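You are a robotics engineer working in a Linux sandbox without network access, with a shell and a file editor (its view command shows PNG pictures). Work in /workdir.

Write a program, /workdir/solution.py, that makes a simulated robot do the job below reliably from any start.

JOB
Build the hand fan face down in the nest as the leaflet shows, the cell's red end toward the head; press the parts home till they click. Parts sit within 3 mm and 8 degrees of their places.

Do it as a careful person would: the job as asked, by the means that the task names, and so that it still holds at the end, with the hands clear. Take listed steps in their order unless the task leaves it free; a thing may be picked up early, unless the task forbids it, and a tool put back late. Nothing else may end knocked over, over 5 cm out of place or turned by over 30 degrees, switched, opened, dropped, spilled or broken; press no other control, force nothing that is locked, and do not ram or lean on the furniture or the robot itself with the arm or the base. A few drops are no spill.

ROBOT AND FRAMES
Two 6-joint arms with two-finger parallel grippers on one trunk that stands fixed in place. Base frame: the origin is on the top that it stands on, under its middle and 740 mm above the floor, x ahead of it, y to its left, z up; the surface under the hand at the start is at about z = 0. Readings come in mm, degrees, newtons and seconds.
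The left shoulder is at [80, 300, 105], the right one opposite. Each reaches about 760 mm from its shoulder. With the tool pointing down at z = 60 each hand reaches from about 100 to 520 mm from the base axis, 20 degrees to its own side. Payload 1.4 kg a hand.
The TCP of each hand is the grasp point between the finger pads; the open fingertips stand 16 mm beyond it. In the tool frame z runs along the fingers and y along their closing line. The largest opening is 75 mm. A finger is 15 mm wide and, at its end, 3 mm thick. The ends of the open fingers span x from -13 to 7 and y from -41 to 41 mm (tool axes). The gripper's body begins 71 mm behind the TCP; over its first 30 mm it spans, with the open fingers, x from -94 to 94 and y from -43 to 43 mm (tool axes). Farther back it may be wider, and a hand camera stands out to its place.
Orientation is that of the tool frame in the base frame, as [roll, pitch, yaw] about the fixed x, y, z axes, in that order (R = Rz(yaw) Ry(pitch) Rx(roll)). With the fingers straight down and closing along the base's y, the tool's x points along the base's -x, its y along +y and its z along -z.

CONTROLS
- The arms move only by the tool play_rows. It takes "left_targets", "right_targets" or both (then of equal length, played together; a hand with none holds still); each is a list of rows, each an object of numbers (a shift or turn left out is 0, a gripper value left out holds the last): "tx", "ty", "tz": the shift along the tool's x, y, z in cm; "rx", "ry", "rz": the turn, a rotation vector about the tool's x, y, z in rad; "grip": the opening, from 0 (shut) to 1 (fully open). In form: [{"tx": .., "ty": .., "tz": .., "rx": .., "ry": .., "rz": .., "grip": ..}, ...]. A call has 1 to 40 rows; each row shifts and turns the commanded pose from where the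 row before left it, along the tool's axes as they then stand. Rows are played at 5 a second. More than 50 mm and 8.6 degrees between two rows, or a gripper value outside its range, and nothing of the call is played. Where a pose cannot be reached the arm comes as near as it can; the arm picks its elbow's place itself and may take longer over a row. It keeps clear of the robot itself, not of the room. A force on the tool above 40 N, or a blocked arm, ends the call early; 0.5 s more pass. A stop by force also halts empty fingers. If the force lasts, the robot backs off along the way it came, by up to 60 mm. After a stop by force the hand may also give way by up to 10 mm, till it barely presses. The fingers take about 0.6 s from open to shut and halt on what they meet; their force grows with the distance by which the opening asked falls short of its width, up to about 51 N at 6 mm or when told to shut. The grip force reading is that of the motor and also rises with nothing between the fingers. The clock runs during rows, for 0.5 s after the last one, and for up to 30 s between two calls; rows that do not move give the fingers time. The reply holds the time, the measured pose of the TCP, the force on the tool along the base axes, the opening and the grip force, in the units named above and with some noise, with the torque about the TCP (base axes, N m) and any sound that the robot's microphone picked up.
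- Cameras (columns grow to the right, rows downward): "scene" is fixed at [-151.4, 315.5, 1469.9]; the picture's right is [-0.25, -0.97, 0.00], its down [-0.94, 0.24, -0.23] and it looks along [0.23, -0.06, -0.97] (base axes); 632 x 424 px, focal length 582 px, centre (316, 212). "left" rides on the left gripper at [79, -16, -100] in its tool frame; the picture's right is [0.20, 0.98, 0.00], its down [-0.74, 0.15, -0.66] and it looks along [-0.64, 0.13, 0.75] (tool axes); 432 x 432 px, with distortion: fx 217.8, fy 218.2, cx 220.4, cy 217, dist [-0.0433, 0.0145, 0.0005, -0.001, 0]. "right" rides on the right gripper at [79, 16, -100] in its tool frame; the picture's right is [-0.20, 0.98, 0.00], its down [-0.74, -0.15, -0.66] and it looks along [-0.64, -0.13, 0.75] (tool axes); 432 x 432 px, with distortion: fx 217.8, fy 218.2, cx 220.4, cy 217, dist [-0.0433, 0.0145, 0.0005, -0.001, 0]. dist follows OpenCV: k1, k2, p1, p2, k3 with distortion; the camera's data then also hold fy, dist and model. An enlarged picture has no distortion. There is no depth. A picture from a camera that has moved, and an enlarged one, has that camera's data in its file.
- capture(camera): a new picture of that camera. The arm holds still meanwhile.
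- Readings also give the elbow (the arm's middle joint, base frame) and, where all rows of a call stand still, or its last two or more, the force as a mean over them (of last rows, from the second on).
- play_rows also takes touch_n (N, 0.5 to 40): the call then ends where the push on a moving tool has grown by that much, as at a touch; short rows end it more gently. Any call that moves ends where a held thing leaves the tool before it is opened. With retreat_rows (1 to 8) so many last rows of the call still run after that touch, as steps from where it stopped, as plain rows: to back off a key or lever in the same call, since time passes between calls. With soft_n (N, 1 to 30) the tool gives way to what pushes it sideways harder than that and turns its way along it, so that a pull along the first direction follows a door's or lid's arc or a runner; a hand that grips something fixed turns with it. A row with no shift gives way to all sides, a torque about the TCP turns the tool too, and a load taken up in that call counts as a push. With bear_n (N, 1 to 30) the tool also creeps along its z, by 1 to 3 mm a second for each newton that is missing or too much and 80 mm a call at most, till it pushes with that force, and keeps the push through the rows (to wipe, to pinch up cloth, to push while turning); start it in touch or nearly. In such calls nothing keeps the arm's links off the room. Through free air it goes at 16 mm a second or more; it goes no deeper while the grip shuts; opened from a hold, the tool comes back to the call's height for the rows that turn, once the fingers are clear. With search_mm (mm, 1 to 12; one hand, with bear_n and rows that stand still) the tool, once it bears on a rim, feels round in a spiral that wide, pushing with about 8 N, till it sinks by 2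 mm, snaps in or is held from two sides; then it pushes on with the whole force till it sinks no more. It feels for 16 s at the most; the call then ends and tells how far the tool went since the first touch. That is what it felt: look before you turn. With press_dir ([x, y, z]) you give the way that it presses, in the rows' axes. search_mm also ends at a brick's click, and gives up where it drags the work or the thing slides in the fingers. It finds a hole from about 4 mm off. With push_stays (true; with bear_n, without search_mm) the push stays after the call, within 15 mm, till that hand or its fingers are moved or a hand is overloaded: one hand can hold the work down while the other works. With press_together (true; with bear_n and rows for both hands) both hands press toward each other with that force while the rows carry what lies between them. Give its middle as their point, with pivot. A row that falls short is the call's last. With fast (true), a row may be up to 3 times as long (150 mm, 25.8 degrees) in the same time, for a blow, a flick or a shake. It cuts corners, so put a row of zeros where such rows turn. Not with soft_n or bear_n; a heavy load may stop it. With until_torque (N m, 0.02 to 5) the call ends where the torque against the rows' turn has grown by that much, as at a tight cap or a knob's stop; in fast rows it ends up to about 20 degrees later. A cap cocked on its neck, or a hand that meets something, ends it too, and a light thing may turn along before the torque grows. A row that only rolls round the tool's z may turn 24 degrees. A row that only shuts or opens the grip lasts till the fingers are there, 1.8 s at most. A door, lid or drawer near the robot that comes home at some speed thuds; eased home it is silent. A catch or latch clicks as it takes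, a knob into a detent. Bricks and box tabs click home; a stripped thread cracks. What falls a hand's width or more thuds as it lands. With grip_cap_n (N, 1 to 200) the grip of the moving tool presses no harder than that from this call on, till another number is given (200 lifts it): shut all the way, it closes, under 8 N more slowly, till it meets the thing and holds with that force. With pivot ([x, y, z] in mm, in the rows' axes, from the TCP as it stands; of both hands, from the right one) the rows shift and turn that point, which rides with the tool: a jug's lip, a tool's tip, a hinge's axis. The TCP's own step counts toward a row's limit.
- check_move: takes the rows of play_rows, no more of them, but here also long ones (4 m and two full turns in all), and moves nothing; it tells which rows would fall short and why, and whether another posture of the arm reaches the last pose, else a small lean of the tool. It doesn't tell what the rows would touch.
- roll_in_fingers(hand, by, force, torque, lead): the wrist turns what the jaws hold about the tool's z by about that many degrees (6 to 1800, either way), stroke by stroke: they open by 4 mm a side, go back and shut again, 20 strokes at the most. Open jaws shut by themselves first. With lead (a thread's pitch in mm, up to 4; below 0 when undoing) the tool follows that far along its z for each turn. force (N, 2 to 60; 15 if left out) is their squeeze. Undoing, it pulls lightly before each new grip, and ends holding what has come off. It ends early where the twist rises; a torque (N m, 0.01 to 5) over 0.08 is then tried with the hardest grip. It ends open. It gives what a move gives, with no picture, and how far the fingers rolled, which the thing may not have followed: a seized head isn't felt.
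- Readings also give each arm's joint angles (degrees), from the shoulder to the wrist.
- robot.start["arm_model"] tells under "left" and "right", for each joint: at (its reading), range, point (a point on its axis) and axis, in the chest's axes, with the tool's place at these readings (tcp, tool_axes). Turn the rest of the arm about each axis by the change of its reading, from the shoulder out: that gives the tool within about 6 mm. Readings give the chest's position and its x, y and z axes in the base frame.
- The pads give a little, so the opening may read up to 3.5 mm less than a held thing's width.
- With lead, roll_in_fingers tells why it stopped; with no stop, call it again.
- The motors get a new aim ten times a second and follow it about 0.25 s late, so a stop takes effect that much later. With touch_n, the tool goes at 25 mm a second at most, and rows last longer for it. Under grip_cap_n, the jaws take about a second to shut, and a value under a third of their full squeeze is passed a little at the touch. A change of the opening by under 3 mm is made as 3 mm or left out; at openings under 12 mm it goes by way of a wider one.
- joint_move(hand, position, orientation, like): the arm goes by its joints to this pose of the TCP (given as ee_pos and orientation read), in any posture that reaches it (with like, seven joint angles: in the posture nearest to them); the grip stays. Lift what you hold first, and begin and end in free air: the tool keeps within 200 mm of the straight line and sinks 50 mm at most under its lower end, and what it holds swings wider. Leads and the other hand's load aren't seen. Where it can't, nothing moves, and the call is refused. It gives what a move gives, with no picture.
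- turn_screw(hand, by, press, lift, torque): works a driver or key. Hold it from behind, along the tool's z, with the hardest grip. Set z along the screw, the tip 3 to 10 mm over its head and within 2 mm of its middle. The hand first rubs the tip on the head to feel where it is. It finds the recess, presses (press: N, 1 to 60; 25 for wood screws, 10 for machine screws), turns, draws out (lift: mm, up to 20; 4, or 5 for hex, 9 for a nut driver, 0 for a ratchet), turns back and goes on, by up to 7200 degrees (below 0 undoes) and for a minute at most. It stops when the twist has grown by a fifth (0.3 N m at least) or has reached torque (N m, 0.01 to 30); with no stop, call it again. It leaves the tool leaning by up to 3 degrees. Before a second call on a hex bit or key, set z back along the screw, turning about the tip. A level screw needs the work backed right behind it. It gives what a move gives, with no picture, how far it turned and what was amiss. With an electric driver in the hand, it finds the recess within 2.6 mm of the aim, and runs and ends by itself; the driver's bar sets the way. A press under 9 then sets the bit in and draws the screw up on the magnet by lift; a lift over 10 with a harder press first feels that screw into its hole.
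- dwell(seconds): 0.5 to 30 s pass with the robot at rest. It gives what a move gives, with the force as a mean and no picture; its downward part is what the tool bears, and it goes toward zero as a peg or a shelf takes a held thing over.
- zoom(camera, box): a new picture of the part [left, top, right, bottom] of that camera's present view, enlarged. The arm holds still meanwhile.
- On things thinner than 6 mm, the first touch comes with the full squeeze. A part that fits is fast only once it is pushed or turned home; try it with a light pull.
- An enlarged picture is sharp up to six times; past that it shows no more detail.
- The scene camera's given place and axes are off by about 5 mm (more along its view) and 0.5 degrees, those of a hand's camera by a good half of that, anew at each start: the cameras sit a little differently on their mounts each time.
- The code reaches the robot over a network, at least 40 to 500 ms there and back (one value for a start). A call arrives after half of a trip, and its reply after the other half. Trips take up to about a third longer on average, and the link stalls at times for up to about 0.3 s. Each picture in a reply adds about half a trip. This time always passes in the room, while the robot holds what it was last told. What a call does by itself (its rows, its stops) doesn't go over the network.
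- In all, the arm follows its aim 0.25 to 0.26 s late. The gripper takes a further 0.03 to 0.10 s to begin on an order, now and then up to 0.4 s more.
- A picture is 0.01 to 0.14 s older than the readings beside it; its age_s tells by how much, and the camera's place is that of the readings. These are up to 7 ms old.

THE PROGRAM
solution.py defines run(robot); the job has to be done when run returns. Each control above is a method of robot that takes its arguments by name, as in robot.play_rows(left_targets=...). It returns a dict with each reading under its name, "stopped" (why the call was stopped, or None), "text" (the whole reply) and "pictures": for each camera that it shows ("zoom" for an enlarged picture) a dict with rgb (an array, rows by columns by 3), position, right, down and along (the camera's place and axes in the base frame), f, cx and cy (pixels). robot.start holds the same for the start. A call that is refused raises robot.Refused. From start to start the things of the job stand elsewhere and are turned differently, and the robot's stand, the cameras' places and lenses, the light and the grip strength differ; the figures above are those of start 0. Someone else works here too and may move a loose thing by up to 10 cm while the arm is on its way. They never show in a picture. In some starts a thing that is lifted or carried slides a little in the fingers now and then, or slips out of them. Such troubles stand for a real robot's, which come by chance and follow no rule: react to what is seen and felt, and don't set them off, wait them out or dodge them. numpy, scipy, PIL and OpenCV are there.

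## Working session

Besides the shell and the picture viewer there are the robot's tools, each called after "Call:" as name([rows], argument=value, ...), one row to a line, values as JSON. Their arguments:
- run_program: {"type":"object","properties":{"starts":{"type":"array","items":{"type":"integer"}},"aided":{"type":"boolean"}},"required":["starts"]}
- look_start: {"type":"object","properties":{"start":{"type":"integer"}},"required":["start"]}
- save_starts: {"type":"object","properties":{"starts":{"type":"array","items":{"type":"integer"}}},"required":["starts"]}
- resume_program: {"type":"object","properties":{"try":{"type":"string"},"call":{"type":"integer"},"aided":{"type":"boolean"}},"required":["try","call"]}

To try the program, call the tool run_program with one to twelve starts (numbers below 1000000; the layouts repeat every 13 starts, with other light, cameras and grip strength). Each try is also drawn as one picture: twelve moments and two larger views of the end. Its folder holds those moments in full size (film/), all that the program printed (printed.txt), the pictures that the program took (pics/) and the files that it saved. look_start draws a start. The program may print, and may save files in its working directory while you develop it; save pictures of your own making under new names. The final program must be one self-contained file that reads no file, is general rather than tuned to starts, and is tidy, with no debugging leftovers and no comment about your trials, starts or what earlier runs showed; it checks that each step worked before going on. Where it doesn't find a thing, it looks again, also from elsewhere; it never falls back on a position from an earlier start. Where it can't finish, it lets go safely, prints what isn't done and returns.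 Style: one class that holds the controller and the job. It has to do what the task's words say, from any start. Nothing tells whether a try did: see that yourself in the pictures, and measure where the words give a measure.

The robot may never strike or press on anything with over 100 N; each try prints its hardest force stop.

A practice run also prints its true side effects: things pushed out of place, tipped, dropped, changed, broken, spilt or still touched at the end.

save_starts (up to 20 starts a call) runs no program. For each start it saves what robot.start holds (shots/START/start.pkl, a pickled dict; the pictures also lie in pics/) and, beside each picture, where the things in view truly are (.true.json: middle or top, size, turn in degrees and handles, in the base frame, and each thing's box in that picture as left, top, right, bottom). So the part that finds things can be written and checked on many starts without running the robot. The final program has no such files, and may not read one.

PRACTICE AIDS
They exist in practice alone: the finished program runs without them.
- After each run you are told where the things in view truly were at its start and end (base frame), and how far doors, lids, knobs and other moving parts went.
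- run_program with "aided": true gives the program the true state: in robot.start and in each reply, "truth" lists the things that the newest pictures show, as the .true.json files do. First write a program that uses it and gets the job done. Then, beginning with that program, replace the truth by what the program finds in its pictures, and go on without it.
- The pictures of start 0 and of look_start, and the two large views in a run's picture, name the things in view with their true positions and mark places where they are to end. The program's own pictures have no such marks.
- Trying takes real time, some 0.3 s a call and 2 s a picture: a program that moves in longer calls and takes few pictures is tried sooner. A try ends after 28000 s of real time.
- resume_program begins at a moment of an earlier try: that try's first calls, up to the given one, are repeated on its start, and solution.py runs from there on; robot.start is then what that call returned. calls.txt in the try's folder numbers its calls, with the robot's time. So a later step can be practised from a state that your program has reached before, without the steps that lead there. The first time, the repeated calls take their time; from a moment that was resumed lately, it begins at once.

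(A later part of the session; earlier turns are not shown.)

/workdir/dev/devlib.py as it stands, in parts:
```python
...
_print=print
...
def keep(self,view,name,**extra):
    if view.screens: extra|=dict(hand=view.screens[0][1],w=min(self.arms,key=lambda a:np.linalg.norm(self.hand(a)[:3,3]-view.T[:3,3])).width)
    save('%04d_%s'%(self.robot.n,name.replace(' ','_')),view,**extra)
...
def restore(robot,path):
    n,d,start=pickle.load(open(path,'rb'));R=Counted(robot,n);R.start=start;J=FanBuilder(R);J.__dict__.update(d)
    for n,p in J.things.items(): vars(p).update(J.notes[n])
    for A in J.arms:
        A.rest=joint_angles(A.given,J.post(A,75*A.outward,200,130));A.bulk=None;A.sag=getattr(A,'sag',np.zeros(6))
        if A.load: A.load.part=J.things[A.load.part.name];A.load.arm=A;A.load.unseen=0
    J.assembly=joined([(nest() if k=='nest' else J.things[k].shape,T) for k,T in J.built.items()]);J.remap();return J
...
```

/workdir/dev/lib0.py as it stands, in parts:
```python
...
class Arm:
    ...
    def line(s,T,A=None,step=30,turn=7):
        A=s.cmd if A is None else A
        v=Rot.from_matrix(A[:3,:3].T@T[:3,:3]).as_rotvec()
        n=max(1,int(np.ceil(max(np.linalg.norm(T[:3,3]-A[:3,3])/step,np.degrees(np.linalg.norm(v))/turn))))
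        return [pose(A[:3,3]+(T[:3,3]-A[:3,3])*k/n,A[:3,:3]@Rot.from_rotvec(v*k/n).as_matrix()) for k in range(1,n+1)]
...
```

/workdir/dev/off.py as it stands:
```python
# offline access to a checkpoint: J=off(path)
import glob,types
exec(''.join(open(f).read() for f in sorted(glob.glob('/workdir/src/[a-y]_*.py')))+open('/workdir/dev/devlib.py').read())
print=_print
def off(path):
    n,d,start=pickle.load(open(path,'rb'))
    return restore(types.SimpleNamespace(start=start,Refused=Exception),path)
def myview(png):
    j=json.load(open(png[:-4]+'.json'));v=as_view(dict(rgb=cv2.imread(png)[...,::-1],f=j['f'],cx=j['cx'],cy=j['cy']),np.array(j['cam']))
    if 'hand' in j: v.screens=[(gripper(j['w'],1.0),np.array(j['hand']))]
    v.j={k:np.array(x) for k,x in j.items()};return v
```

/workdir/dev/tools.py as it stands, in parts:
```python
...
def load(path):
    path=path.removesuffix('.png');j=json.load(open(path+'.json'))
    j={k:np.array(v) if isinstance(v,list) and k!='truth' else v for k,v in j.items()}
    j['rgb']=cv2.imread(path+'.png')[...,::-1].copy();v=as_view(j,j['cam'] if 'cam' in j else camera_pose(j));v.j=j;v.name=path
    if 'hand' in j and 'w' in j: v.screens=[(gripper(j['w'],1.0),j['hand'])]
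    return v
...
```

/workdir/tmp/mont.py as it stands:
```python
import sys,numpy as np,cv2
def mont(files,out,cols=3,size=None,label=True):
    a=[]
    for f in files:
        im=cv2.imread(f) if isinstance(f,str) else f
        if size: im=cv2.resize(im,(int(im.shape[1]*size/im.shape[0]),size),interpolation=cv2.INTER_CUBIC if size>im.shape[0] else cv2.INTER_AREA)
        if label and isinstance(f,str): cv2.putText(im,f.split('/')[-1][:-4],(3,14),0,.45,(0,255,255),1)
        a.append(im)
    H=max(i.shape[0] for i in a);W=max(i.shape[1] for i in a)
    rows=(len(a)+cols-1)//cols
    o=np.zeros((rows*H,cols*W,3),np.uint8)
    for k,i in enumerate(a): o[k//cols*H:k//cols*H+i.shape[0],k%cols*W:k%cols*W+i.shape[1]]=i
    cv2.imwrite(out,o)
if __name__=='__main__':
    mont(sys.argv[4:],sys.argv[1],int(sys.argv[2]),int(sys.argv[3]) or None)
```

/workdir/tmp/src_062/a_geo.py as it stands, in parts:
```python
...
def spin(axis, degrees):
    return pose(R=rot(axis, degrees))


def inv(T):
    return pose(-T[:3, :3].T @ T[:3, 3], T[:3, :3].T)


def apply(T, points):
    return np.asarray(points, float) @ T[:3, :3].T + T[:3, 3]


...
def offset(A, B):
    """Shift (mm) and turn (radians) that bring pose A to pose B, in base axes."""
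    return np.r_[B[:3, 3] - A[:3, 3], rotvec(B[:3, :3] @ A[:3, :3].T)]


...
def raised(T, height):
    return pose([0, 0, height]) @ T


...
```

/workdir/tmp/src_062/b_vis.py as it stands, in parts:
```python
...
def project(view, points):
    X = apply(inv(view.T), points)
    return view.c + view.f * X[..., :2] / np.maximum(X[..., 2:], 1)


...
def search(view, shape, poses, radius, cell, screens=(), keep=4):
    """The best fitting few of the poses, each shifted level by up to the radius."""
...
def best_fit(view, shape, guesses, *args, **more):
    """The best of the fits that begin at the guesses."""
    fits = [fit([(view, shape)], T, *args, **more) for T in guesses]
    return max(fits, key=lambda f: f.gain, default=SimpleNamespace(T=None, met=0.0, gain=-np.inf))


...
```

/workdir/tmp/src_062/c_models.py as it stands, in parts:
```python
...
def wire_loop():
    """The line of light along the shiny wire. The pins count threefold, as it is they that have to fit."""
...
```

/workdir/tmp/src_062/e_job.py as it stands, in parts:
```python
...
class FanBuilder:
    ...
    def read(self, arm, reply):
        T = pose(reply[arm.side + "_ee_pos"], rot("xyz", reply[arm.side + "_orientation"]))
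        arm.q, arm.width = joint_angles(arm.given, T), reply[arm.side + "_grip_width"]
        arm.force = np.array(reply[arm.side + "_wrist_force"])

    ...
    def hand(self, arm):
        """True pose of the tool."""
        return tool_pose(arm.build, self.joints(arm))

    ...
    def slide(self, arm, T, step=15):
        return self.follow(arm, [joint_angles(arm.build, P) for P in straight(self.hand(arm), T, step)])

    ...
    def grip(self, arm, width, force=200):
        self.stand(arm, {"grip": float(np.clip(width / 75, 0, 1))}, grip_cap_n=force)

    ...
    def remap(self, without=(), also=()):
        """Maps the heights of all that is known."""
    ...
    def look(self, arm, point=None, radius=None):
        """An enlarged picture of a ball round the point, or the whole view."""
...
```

```bash
cd /workdir && sed -n '/^def fit/,/^def best_fit/p' src/b_vis.py; cat > tmp/t5.py <<'EOF'
exec(open('/workdir/dev/off.py').read())
J=off(glob.glob('runs/062_start61/cp_*over_back_shell.pk')[0]);part=J.things['back shell']
v=myview('runs/062_start61/my/0826_placed_back_shell.png');seat,nest=v.j['seat'],v.j['nest']
screens,cell=[(J.assembly,nest)],max(.5,1.3*part.shape.gleam)
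for ly in (3.5,6,9,12,15,-8):
    for h in (3,7):
        t=time.time()
        poses=[raised(seat,h)@spin('xy',(0,ly))]
        f=best_fit(v,part.shape,search(v,part.shape,poses,8,cell,screens),[3,3,3,8,8,6],1,screens,bloom=.1)
        print(ly,h,offset(np.eye(4),inv(seat)@f.T)*[1,1,1,57,57,57],round(f.met,2),round(f.gain),round(time.time()-t,1))
EOF
python3 tmp/t5.py
```

```text
def fit(sights, T, sigma, reach, screens=(), expected=None, count=700, bloom=0.05):
    """Pose that lays each (view, shape) pair's edges on its picture, from up to reach (mm) off.

    It is held to the expected pose by sigma. Edges may all lie wide or narrow by the bloom (mm), so size alone
    does not settle the distance. Gives the pose T, its covariance (spread), the share of the edges that were met,
    and as gain the length of edge that was met beyond chance."""
    expected = T if expected is None else expected
    firm = np.linalg.inv(spread_of(sigma) if np.ndim(sigma) == 1 else sigma)
    view, shape = sights[0]
    scale = pixels_per_mm(view, apply(T, shape.V.mean(0)))
    finest = max(1.2, 0.45 * shape.gleam * scale)
    widest = max(reach * scale, finest + 0.8)
    for spread in np.geomspace(widest, finest, 2 + int(np.log(widest / finest) / 0.5)):
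        marks = [(view, shape, *on_edges(shape, *visible(view, shape, T, screens, count))) for view, shape in sights]
        marks = [m for m in marks if len(m[2]) > 5]
        if not marks:
            return SimpleNamespace(T=T, met=0.0, gain=0.0, spread=np.linalg.inv(firm))
        for _ in range(3):
            H, b, met, gain = np.pad(firm, (0, 1)), np.append(firm @ offset(T, expected), 0), [], 0
            H[6, 6] = (bloom + 0.2 * sights[0][1].gleam) ** -2
            for view, shape, X, along in marks:
                X, scale = apply(T, X), pixels_per_mm(view, T[:3, 3])
                uv, normal = lines(view, X, along @ T[:3, :3].T)
                away, weight = match(view, uv, normal, spread, shape.gleam * scale)
                J, arms = slopes(view, X, normal, T[:3, 3]), X - X.mean(0)
                J = np.c_[J, (J[:, :3] * arms).sum(1) / np.linalg.norm(arms, axis=1).mean()]
                met.append(weight)
                gain += (weight - 0.25).sum() * np.median(np.linalg.norm(np.diff(uv, axis=0), axis=1)) / scale
                weight = weight / (spread ** 2 + 2 * away ** 2) * 250 / count
                H += J.T @ (J * weight[:, None])
                b += J.T @ (away * weight)
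            T = nudged(T, np.linalg.solve(H, b)[:6])
    met = np.concatenate(met)
    return SimpleNamespace(T=T, met=met.sum() / (len(met) + 10), gain=gain, spread=np.linalg.inv(H)[:6, :6])


def best_fit(view, shape, guesses, *args, **more):
3.5 3 [ 2.1   1.12  2.61  0.24  5.41 -0.83] 0.42 315 0.2
3.5 7 [ 4.56 -2.04  6.19  0.04  4.17 -1.18] 0.41 284 0.1
6 3 [ 2.57  0.41  3.    1.15  7.08 -0.4 ] 0.41 296 0.1
6 7 [ 3.48 -2.18  6.56  0.19  6.15 -0.88] 0.41 300 0.1
9 3 [ 5.09 -0.4   3.31  0.07 10.1  -1.43] 0.42 417 0.1
9 7 [ 4.96 -2.84  6.46 -1.73 10.79 -1.15] 0.43 415 0.1
12 3 [ 3.21  1.29  2.3  -0.19 11.21 -1.25] 0.44 456 0.1
12 7 [ 3.56 -1.29  6.06 -0.03 12.57 -1.33] 0.45 483 0.1
15 3 [ 3.91 -0.74  4.56  1.32 15.7  -1.04] 0.49 578 0.1
15 7 [ 3.72 -1.62  5.91  0.77 16.25 -1.14] 0.51 597 0.1
-8 3 [ 5.34 -1.4   3.78  0.33 -9.59 -1.4 ] 0.38 297 0.1
-8 7 [ 4.47 -3.69  7.63  0.85 -8.84 -1.  ] 0.39 312 0.1
```

```bash
cd /workdir && sed -n 1,93p src/c_models.py; for d in runs/055_*; do sed -n '/built cell clamp/,/built wire loop/p' $d/log.txt | grep -E "lowered|placed|push|snap" | cut -c1-58 | tr '\n' ' ' | tr -s ' '; echo; done
```

```text
# ---------------------------------------------------------------- models


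def nest():
    plate = loft([[(-49.35 + e, -164.4 + e, z), (49.35 - e, -164.4 + e, z), (49.35 - e, 44.15 - e, z),
                   (-49.35 + e, 44.15 - e, z)] for e, z in ((0, 8.9), (0, 9.3), (0.7, 10))])
    cheek = prism([(17.5, 22.9), (23.9, 22.9), (23.9, 30.7), (19.5, 33.1), (17.5, 30.4)], -118, -104.2, (0, 2, 1))
    return solid([plate, lathe([(30, 10), (37, 10), (37, 16.9), (31.8, 16.9), (30, 14.85)]),
                  box(-23.9, 23.9, -118, -104.2, 10, 22.9), *mirrored(cheek), box(-7.8, 7.8, -158, -148.3, 10, 32.15),
                  *[disc(4.2, 10, 12, (x, y), 12) for x in (-41.15, 41.15) for y in (-156.2, 35.7)]],
                 [box(-49.3, 49.3, -164.3, 44.1, 0, 8.9)])


PEDESTALS = (-50, 0, 50)


def pallet():
    return solid([box(-75, 75, -28, 28, 0, 5)], [box(x - 6, x + 6, -6, 6, 5, 14) for x in PEDESTALS])


def mast():
    pole = moved(disc(23, 0, 700), pose([0, 0, 90]) @ spin("y", -17))
    return solid([disc(53, 0, 68), disc(37, 68, 102), pole])


def housing():
    foot = [(27.55, 4.9), (25.4, 4.9), (25.4, 0), (28.3, 0), (29.5, 1.25)]
    rim = [(29.5, 26), (28.25, 26), (27.55, 24.7), (27.55, 22.1), (24.45, 22.1), (24.45, 20.3), (27.55, 20.3)]
    post = prism([(10.4, 6.25), (11.8, 6.25), (11.8, 11.95), (10.4, 10.65)], 7, 11.8, (0, 2, 1))
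    return solid([lathe(foot + rim, -50.2, 230.2, 40), lathe(foot + [(29.5, 12.8), (27.55, 12.8)], 230.2, 309.8, 10),
                  disc(18.05, 0, 6.25, sides=40), *repeated(mirrored(post), 4)])


def tile():
    return solid([box(-10.05, 10.05, -10.05, 10.05, 0.15, 3.85)])


def heat_sink():
    fins = [m for y, x in ((4, 8.6), (6, 7.4), (8, 5.2)) for m in mirrored(box(x, 10, y - 0.4, y + 0.4, 8.95, 9))]
    cup = lathe([(7.86, 3), (8.66, 3), (9.65, 8.95), (9.65, 9), (8.66, 9), (7.86, 7.95)], sides=32)
    return solid([box(-10, 10, -10, 10, 0, 2.95), cup, *repeated(fins, 4)], [tube(8, 9.55, 2.95, 8.9, sides=16)])


def motor():
    return solid([turned([(7, 0), (7.6, 0.6), (7.6, 2.45)]), disc(7.6, 2.45, 13.25), disc(0.9, 13.25, 21, sides=20)])


def rotor():
    blade = loft([[(r * np.cos(a), r * np.sin(a), 1.9 + 11.1 * s + e)
                   for r, e in ((8.3, -0.27), (12.5, -0.27), (19.25, -0.27), (19.25, 0.27), (12.5, 0.27), (8.3, 0.27))
                   for a in [np.radians(68.75 * s + 0.2 * (r - 19.25))]] for s in np.linspace(0, 1, 7)])
    return solid([turned([(8.97, 0.85), (8.97, 14.4), (8.22, 16.6)]), *repeated([blade], 5)])


def frame():
    pairs = [box(15.27, 17.05, -130.45, -21.5, 4.8, 13), box(9.82, 14.87, -113.25, -59.15, 2, 9.84),
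             *[box(9.82, 14.87, y - 0.92, y + 0.92, 9.84, 11.87) for y in (-76.85, -93.8)],
             *[box(13.93, 15.27, y - 3.9, y + 3.9, 9.84, 15.3) for y in (-58.15, -102.4)]]
    return solid([lathe([(23, 9), (27, 9), (27, 14.2), (26.35, 17), (23, 17)], -76.1, 256.1, 44),
                  tube(23, 27, 9, 12, first=256.1, last=283.9, sides=4), *[m for pair in pairs for m in mirrored(pair)],
                  box(-13.5, 13.5, -52.6, -27.15, 2, 8.6), box(-9, 9, -28.8, -27.6, 8.6, 11.55),
                  *[box(-3, 3, y - 0.3, y + 0.3, 4.8, 15.1) for y in (-53.35, -120.15)],
                  box(-15.27, 15.27, -121.6, -120.4, 2, 13), box(-10.2, 10.2, -124.57, -121.9, 9.1, 12.8),
                  box(-10.2, 10.2, -130.45, -127.5, 9.1, 12.8)],
                 [box(-15.27, 15.27, -130.35, -25, 1, 2), box(-10.1, 10.1, -130.35, -121.9, 2, 9.1)])


def board():
    return solid([box(-13, 13, -11, 11, 0, 1.05), box(-5.8, 5.8, -5.8, 5.8, 1.05, 9.2),
                  box(-12.15, -7.65, -3.95, 3.95, 1.05, 4.45), box(7.65, 12.5, -4.25, 4.25, 1.05, 3.9),
                  box(-5, 3, 7.2, 10.15, 1.05, 2.5)])


def cell():
    halves = [(8.4, -32.45), (9.2, -31.65), (9.2, 21.3)], [(9.2, 21.3), (9.2, 31.65), (8.4, 32.45)]
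    return solid([moved(turned(profile), pose([0, 0, 9.2]) @ spin("x", -90)) for profile in halves])


def clamp():
    return solid([box(-12.5, 12.5, -7.1, 7.1, 10.4, 11.4), *mirrored(box(9.9, 12.5, -7.1, 7.1, 0, 10.4))])


def wire_loop():
    """The line of light along the shiny wire. The pins count threefold, as it is they that have to fit."""
    bow = [(12.8 * np.cos(a), 11.9 * np.sin(a) - 1.4, 2) for a in np.linspace(np.pi, 2 * np.pi, 13)]
    pins = mirrored(wire([(8.7, 15.1, 2), (11.4, 15.1, 2)]))
    shape = solid([wire([(-12.8, 16, 2), *bow, (12.8, 16, 2)]), *pins * 3])
    shape.gleam = 1.1
    return shape


 lowered [-0.65 -0.32 2.45] [-0.5 0. 0.4] placed [-0.37 -0.33 1.19 4.03 0.02 -0.09] 0.44 54.62 #591 heard: snap push 19 [ 0.68 0.41 -2.75] [ 3.2 0.1 20.3] 
 lowered [-0.14 -0.93 2.14] [-0.9 0.6 2. ] placed [-0.01 0.73 1.21 4.47 -0.28 -0.99] 0.42 48.8 0 push 24 [ 0.02 -0.1 -2.49] [-0.8 -0.6 23.2] placed [-0.05 -0.18 1.19 4.52 0.03 -0.18] 0.46 58.92 #648 heard: snap push 19 [ 0.26 -0.48 -3.25] [ 1.2 1. 18.8] 
 lowered [-0.42 -0.86 2.57] [0.2 0.9 2.8] placed [-0.55 -0.28 1.2 4.59 0.06 -0.84] 0.48 63.38 #695 heard: snap push 19 [-0.33 0.58 -3.13] [ 0.8 -1.6 17.6] 

 lowered [-0.02 -0.15 1.73] [-1.3 0.7 3. ] placed [0.46 0.91 1.22 5.1 0.03 0.76] 0.47 62.42 0.44 4 push 24 [ 0.15 -0.72 -2.32] [-0.1 2.3 24.9] placed [0.43 0.01 1.2 5.2 0.03 0.46] 0.47 62.03 0.42 4 push 29 [-0.84 -1.51 -4.04] [-0.6 1.2 27.4] placed [ 0.4 -0.06 1.2 4.94 -0.05 0.97] 0.44 53.44 push 29 [-1.16 -1.49 -4.21] [-1.7 1.1 28.2] placed [ 0.33 -0. 1.2 5.12 -0.04 0.81] 0.43 52.1 0 lowered [-0.08 -1.28 2.89] [ 0.2 -0.8 5.7] placed [ 0.26 -0.24 1.19 5.04 -0.01 -0.09] 0.44 53.54 push 24 [ 0.95 0.31 -3.95] [ 0. 0.2 24.2] placed [ 0.11 -0.84 1.16 3.59 0.02 -0.38] 0.31 17.1 0 #757 heard: snap push 14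 [ 0.64 -0.43 -2.64] [-1.8 0.3 14.6] 
 lowered [ 0.49 -1.21 3.17] [0.5 0.8 5.4] placed [ 0.15 0.18 1.2 5.43 -0.13 -0.59] 0.47 62.27 push 24 [-1.82 0.18 -3.18] [-0.2 -0.5 24.1] #610 heard: snap 
 lowered [-0.58 -0.66 3.44] [-0.5 -0.9 7.2] lowered [-0.46 -1.27 2.7 ] [ 0. -0.6 6.6] placed [ 0.41 0.74 1.21 4.89 -0.07 0.37] 0.47 62.23 push 24 [-0.79 -1.75 -3.22] [ 0.2 0.6 23.5] placed [ 0.54 0.31 1.21 4.73 -0.02 0.65] 0.48 66.31 push 29 [-2.48 -3.34 -4.56] [ 0.1 0.2 24.9] #613 heard: snap 
 lowered [-0.35 -0.58 2.44] [0.2 1.2 2.2] placed [-0.52 -0.02 1.2 4.69 0.11 -2.53] 0.49 68.55 push 24 [ 0.29 0.15 -3.59] [-0.2 -0.1 26. ] placed [-0.25 0.06 1.2 4.94 0.02 -1.37] 0.5 71.55 0 push 29 [-0.94 1.36 -6.19] [ 0.7 -0.4 28.8] placed [-0.22 0.07 1.2 4.78 0.01 -1.67] 0.48 66.21 push 29 [-0.67 2.51 -5.97] [-0.4 -0.7 27. ] placed [-0.07 0.09 1.2 4.97 -0.02 -1.25] 0.5 71.82 0 lowered [-0.03 -0.44 2.9 ] [-0.6 0.1 3.6] placed [ 0.18 -0.24 1.19 4.3 -0.2 -1.04] 0.37 35.69 #782 heard: snap push 19 [ 0.69 0.26 -3.52] [ 1.1 -1.6 20.1] 
 lowered [-0.82 -0.26 1.73] [-0.7 0.2 3. ] placed [-0.15 -0.18 1.19 4.37 0.14 -0.21] 0.47 62.89 #598 heard: snap push 19 [ 0.38 1.38 -3.2 ] [ 0.7 -1.1 18.4] 
 lowered [-0.26 -1.31 1.95] [0. 0.3 2.5] placed [ 0.13 -0.13 1.19 4.52 -0.05 -0.1 ] 0.46 60.37 #515 heard: snap push 19 [ 0.48 1.23 -3.25] [-1.2 -0.7 16.2] 
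 lowered [-0.11 -1.04 1.9 ] [-0.6 0.6 2.8] placed [ 0.25 0.9 1.21 4.91 -0.11 -0.62] 0.49 68.77 #598 heard: snap push 19 [ 1.42 0.6 -3.22] [ 0.4 -0.1 19.6] 
 lowered [ 0.31 -0.49 2.18] [-0.7 1.3 4. ] placed [-0.06 0.16 1.2 5.01 -0.08 -1.25] 0.51 73.28 push 24 [ 1.09 0.84 -3.48] [ 0. 0.2 24.4] placed [ 0.05 0.24 1.2 5.21 -0.11 -1.07] 0.52 75.08 push 29 [-1.26 1.66 -4.91] [ 0.5 0.2 26.3] placed [-0.09 0.16 1.2 5.28 -0.14 -1.12] 0.52 76.33 push 29 [-1.44 2.29 -5.33] [ 0.1 -1. 26.3] placed [-0.13 0.15 1.2 4.98 -0.14 -0.94] 0.5 71.25 0 lowered [ 0.28 -1.18 2.76] [-0.7 0.9 4.6] placed [-0.39 0.27 1.21 4.75 -0.05 -1.99] 0.52 74.68 push 24 [-0.86 1.86 -2.9 ] [ 0.7 -0.1 24.9] placed [-0.26 0.27 1.2 4.82 -0.04 -1.86] 0.52 77.02 push 29 [-1.22 2.19 -5.2 ] [-0.8 -1.8 27. ] placed [-0.38 0.85 1.22 4.74 0. -1.97] 0.51 72.67 push 29 [-0.21 1.18 -4.69] [ 0.4 -1. 26.8] placed [-1.06 0.91 1.23 5.1 -0.14 -1.5 ] 0.52 74.87 lowered [-0.15 -1.04 2.66] [-0.5 0.8 2.6] placed [0.14 0.53 1.2 4.26 0.02 0.08] 0.48 64.38 0.41 4 #888 heard: snap push 19 [ 0.22 1.05 -3.5 ] [ 0.3 -0.3 19. ] 
```

```bash
cd /workdir && python3 tmp/mont.py tmp/m.png 3 520 runs/062_start70/my/*placed_wire_loop.png runs/062_start69/my/*placed_wire_loop.png; ls runs/062_start70/my/*wire_loop.png | tr '\n' ' '
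```

```text
runs/062_start70/my/0665_sight_wire_loop.png runs/062_start70/my/0677_held_wire_loop.png runs/062_start70/my/0680_hover_wire_loop.png runs/062_start70/my/0683_hover_wire_loop.png runs/062_start70/my/0692_lowered_wire_loop.png runs/062_start70/my/0699_placed_wire_loop.png runs/062_start70/my/0721_placed_wire_loop.png runs/062_start70/my/0746_placed_wire_loop.png runs/062_start70/my/0773_placed_wire_loop.png runs/062_start70/my/0782_held_wire_loop.png runs/062_start70/my/0785_hover_wire_loop.png runs/062_start70/my/0788_hover_wire_loop.png runs/062_start70/my/0799_lowered_wire_loop.png runs/062_start70/my/0806_placed_wire_loop.png 
```

View /workdir/tmp/m.png

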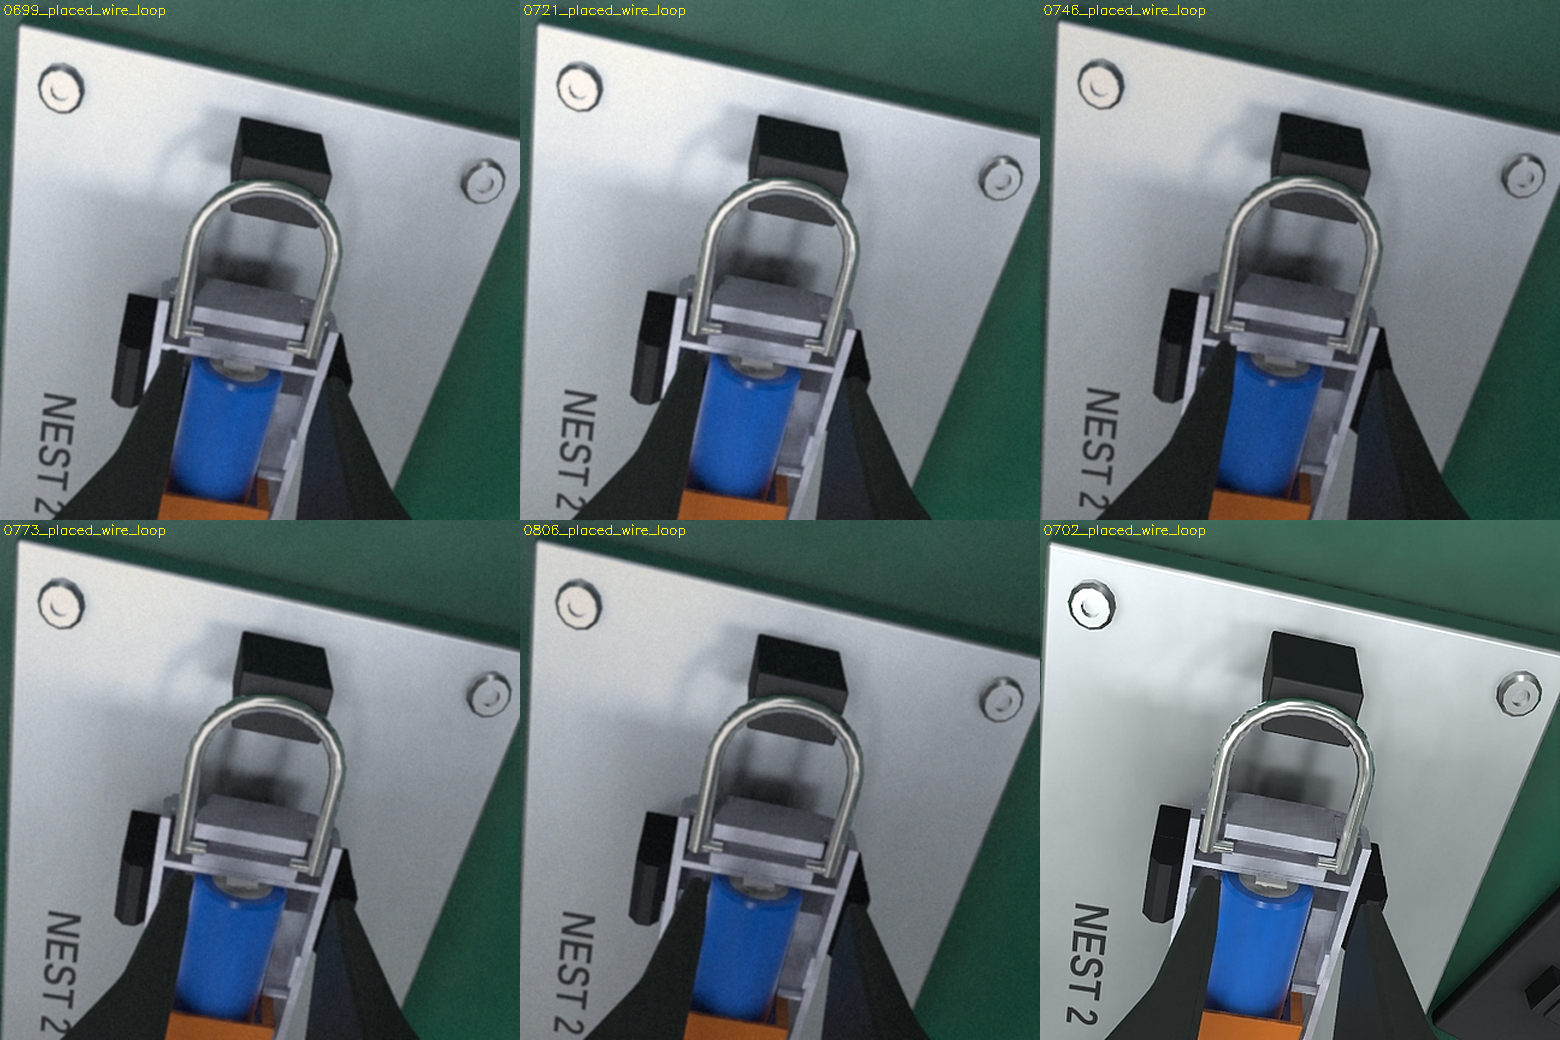

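```bash
cd /workdir && cat > tmp/t6.py <<'EOF'
exec(open('/workdir/dev/off.py').read())
def crop(png,z=4.4,S=14):
    v=myview(png);seat=v.j['seat']
    xs,ys=np.meshgrid(np.arange(-17,17,1/S),np.arange(21,8,-1/S))
    uv=project(v,apply(seat,np.stack([xs,ys,0*xs+z],-1).reshape(-1,3))).reshape(*xs.shape,2).astype(np.float32)
    im=cv2.remap(np.ascontiguousarray(v.rgb[...,::-1]),uv[...,0],uv[...,1],cv2.INTER_CUBIC)
    for y in (16.63,13.7): cv2.line(im,(200,int((21-y)*S)),(276,int((21-y)*S)),(0,0,255),1)
    cv2.putText(im,png.split('start')[1].replace('/my/',' ')[:14],(150,16),0,.55,(0,255,255),2);return im
rows=[]
for a in sys.argv[1:]:
    fs=sorted(glob.glob('runs/%s/my/*wire_loop.png'%a));low=[f for f in fs if 'lowered' in f]
    for l in low:
        pl=[f for f in fs if 'placed' in f and f>l][:2]
        nxt=[f for f in low if f>l]
        ims=[crop(l)]+[crop(p) for p in pl if not nxt or p<nxt[0]]
        rows.append(np.hstack(ims+[ims[0]*0]*(3-len(ims))))
cv2.imwrite('tmp/m.png',np.vstack(rows))
EOF
python3 tmp/t6.py 062_start61 062_start68 062_start70 062_start62 062_start71
```

```text
(no output)
```

View /workdir/tmp/m.png

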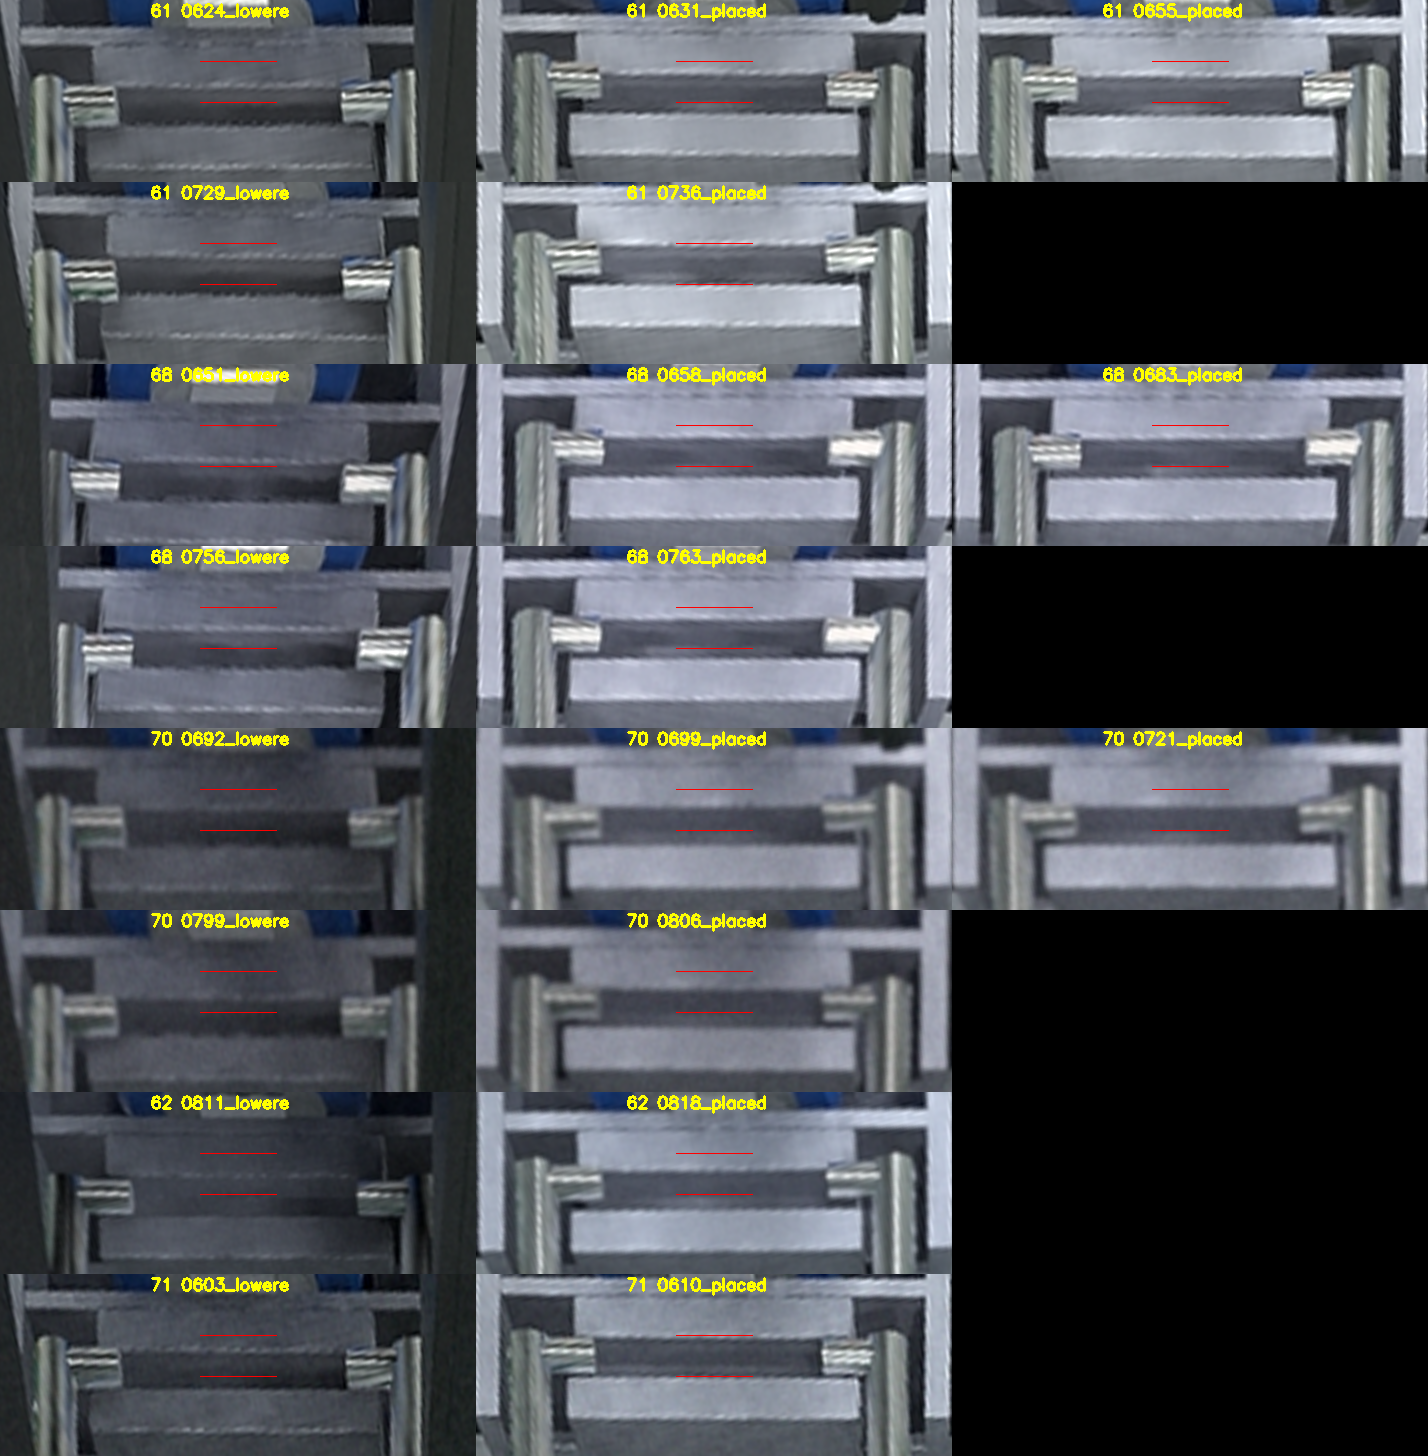

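```bash
cd /workdir && cat dev/res.sh; sed -n 817,826p runs/062_start61/calls.txt | tr '\n' ';'; cat > tmp/body.py <<'EOF'
def run(robot):
    start=robot.start
    J=restore(robot,glob.glob('/workdir/runs/062_start61/cp_*over_back_shell.pk')[0]);arm=next(a for a in J.arms if a.load);load=arm.load
    J.read(arm,start);arm.lead=np.zeros(6)
    P=J.hand(arm)@load.pose;mid=apply(P,[0,-30,15])
    def snap(n):
        v=J.look(arm,mid,80);J.keep(v,n);_print(n,arm.width,(inv(P)@J.hand(arm)@load.pose)[:3,3],arm.force)
    snap('a');arm.load=None
    J.grip(arm,load.grasp.width+6);snap('b')
    for k in range(4):
        J.slide(arm,raised(J.hand(arm),10),8);snap('c%d'%k)
import glob
EOF
./mk tmp/body.py
```

```text
#!/bin/sh
# res.sh checkpoint.pk nparts [python line] : resume body building the next nparts
cat > /workdir/tmp/body.py <<Y
def run(robot):
    J=restore(robot,'$(realpath $1)')
    $3
    for part in [p for p in J.parts if p.name not in J.built][:$2]:
        J.build_in(part)
Y
/workdir/mk tmp/body.py
817 1284.6 s play_rows;818 1285.6 s play_rows;819 1285.9 s zoom;820 1288.4 s play_rows;821 1289.9 s play_rows;822 1291.9 s play_rows;823 1293.7 s play_rows;824 1294.9 s play_rows;825 1295.9 s play_rows;826 1296.2 s zoom;built
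```

Call:
resume_program(try="062_start61", call=820)

```text
start 61: the program ran to its end; ended at 1305 s after 17 calls; force stops 0; side effects: none; picture: runs/063_start61/film.png
truly, at the start (base frame, mm): front housing middle [352.0, 278.0, 13.0], turned 117.0 degrees; ceramic cooler tile middle [222.0, 386.0, 16.0], turned -86.0 degrees; round grille middle [221.0, 40.0, 6.0], turned 19.0 degrees; copper heat sink middle [407.0, 182.0, 5.0], turned -95.0 degrees; small motor middle [219.0, 499.0, 8.0], turned 65.0 degrees; small rotor middle [408.0, 501.0, 8.0], turned -34.0 degrees; bare frame middle [139.0, 141.0, 9.0], turned -91.0 degrees; driver board middle [225.0, 336.0, 19.0], turned -86.0 degrees; banded cell middle [113.0, -36.0, 9.0], turned -126.0 degrees; cell clamp middle [124.0, 58.0, 6.0], turned -143.0 degrees; wire loop middle [228.0, 286.0, 16.0], turned -86.0 degrees; open back shell middle [412.0, 51.0, 17.0], turned 3.0 degrees; trim ring middle [210.0, -102.0, 5.0], turned 141.0 degrees; parts pallet middle [225.0, 336.0, 8.0], turned -86.0 degrees; carton of trim rings middle [599.0, -345.0, 55.0], turned -88.0 degrees; hand fan leaflet middle [588.0, 160.0, 133.0], turned -90.0 degrees
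truly, at the end (base frame, mm): front housing middle [333.0, 176.0, 23.0], turned -90.0 degrees; round grille middle [221.0, 40.0, 6.0], turned 19.0 degrees; copper heat sink middle [333.0, 176.0, 24.0], turned 179.0 degrees; small rotor middle [333.0, 176.0, 46.0], turned -155.0 degrees; bare frame middle [282.0, 176.0, 32.0], turned -90.0 degrees; wire loop middle [193.0, 175.0, 34.0], turned -89.0 degrees; open back shell middle [282.0, 174.0, 49.0], turned -93.0 degrees; trim ring middle [210.0, -102.0, 5.0], turned 141.0 degrees; parts pallet middle [225.0, 336.0, 8.0], turned -86.0 degrees; hand fan leaflet middle [588.0, 160.0, 133.0], turned -90.0 degrees
a 33.5 [ 0.  -0.1 -0. ] [ 0.8 -0.2 -0.2]
b 39.5 [-0.41 -0.13 -0.12] [-0.8  0.5  0.1]
c0 39.5 [-0.98 -0.33  8.88] [ 0.1 -0.4 -0.8]
c1 39.5 [-1.23 -0.73 18.87] [-1.6 -0.8 -0.8]
c2 39.5 [-1.04 -0.48 29.51] [ 0.2  0.2 -0.2]
c3 39.5 [-0.78  0.58 38.75] [ 0.2 -0.2 -1.1]
```

```bash
cd /workdir && python3 tmp/mont.py tmp/m.png 3 480 runs/063_start61/my/*.png runs/062_start61/my/08{00,03,10}_hover*.png; sed -n '/over back shell/,/lowered/p' runs/062_start61/log.txt | head -40 | cut -c1-120
```

```text
== checkpoint 798 over back shell t 1624 cpu 157
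  in hand [-0.01 -0.04 -0.01 -0.05 -0.09 -0.64] 0.53 415.48 0.56 478.66 
  nest [ 0.73 -0.43  0.25 -0.01 -0.01  0.08] 0.74
  work [ 0.02  0.09 -0.   -0.   -0.    0.15] 0.61
  in hand [-0.01 -0.03 -0.01 -0.04 -0.01 -0.01] 0.53 413.35 0.54 430.77 
  nest [-0.66 -0.81  0.26  0.01 -0.01  0.04] 0.67
  work [-0.05 -0.06 -0.    0.   -0.    0.08] 0.51
      settle [-1.81 -0.52 -0.26] [0.   0.31 0.4  0.  ]
      settle [-0.9  -1.03  0.11] [-0.    0.09  0.42  0.  ]
      settle [-0.66 -0.65  0.12] [-0.    0.08  0.27  0.  ]
      settle [-0.16  0.29  0.13] [-0.  0. -0.  0.]
  start [ 0.56  0.61 17.02] dipped [-0.4  -0.29 11.31]
  in hand [ 0.03 -0.03  0.01 -0.04 -0.41 -0.05] 0.49 347.74 0.53 408.49 
  nest [-0.13 -0.84  0.31 -0.01 -0.02  0.07] 0.69
  work [-0.01 -0.01  0.01 -0.   -0.    0.11] 0.56
      settle [ 1.83  0.6  -1.99] [ 0.45 -0.4  -0.42 -0.  ]
      settle [0.9  0.41 0.33] [-0.   -0.13 -0.24 -0.  ]
      settle [0.47 0.5  0.21] [-0.   -0.   -0.21 -0.  ]
      settle [-0.17 -0.8  -0.01] [-0.   -0.    0.25 -0.  ]
      settle [ 0.25  0.07 -0.  ] [ 0. -0. -0. -0.]
  start [0.39 0.3  7.66] dipped [0.17 0.07 3.7 ]
      settle [-0.07  0.17 -1.8 ] [ 0.37 -0.   -0.   -0.  ]
      settle [-0.01  0.36 -1.46] [ 0.3 -0.  -0.  -0. ]
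  slid [0.46 0.01 3.26]
  lowered [0.46 0.01 3.26] [-1.5  1.2  6. ]
== checkpoint 886 over back shell t 1793 cpu 176
  in hand [-0.    0.01 -0.01  0.03 -0.07 -0.03] 0.38 183.34 0.43 260.55 
  nest [-0.11 -0.59  0.36 -0.02 -0.02  0.07] 0.54
  work [-0.08  0.03 -0.   -0.   -0.    0.1 ] 0.27
  in hand [ 0.    0.    0.    0.01 -0.01 -0.02] 0.39 197.49 0.45 283.71 
  nest [ 0.59 -0.7   0.37 -0.   -0.01  0.05] 0.55
  work [-0.   -0.01  0.    0.    0.   -0.04] 0.17
      settle [ 1.14  0.2  -1.15] [ 0.33 -0.26 -0.22  0.  ]
      settle [ 0.11 -1.01 -1.08] [ 0.23 -0.17  0.24  0.  ]
      settle [-0.08 -0.2  -0.98] [ 0.2 -0.   0.   0. ]
      settle [-0.07  0.27 -0.87] [ 0.18  0.   -0.    0.  ]
      settle [-0.19  0.27 -1.09] [ 0.22  0.   -0.    0.  ]
      settle [-0.53  0.47 -0.51] [ 0.    0.14 -0.    0.  ]
      settle [-0.63  0.21 -0.72] [0.   0.13 0.   0.  ]
      settle [-0.42  0.83 -0.72] [ 0.12  0.15 -0.14  0.  ]
```

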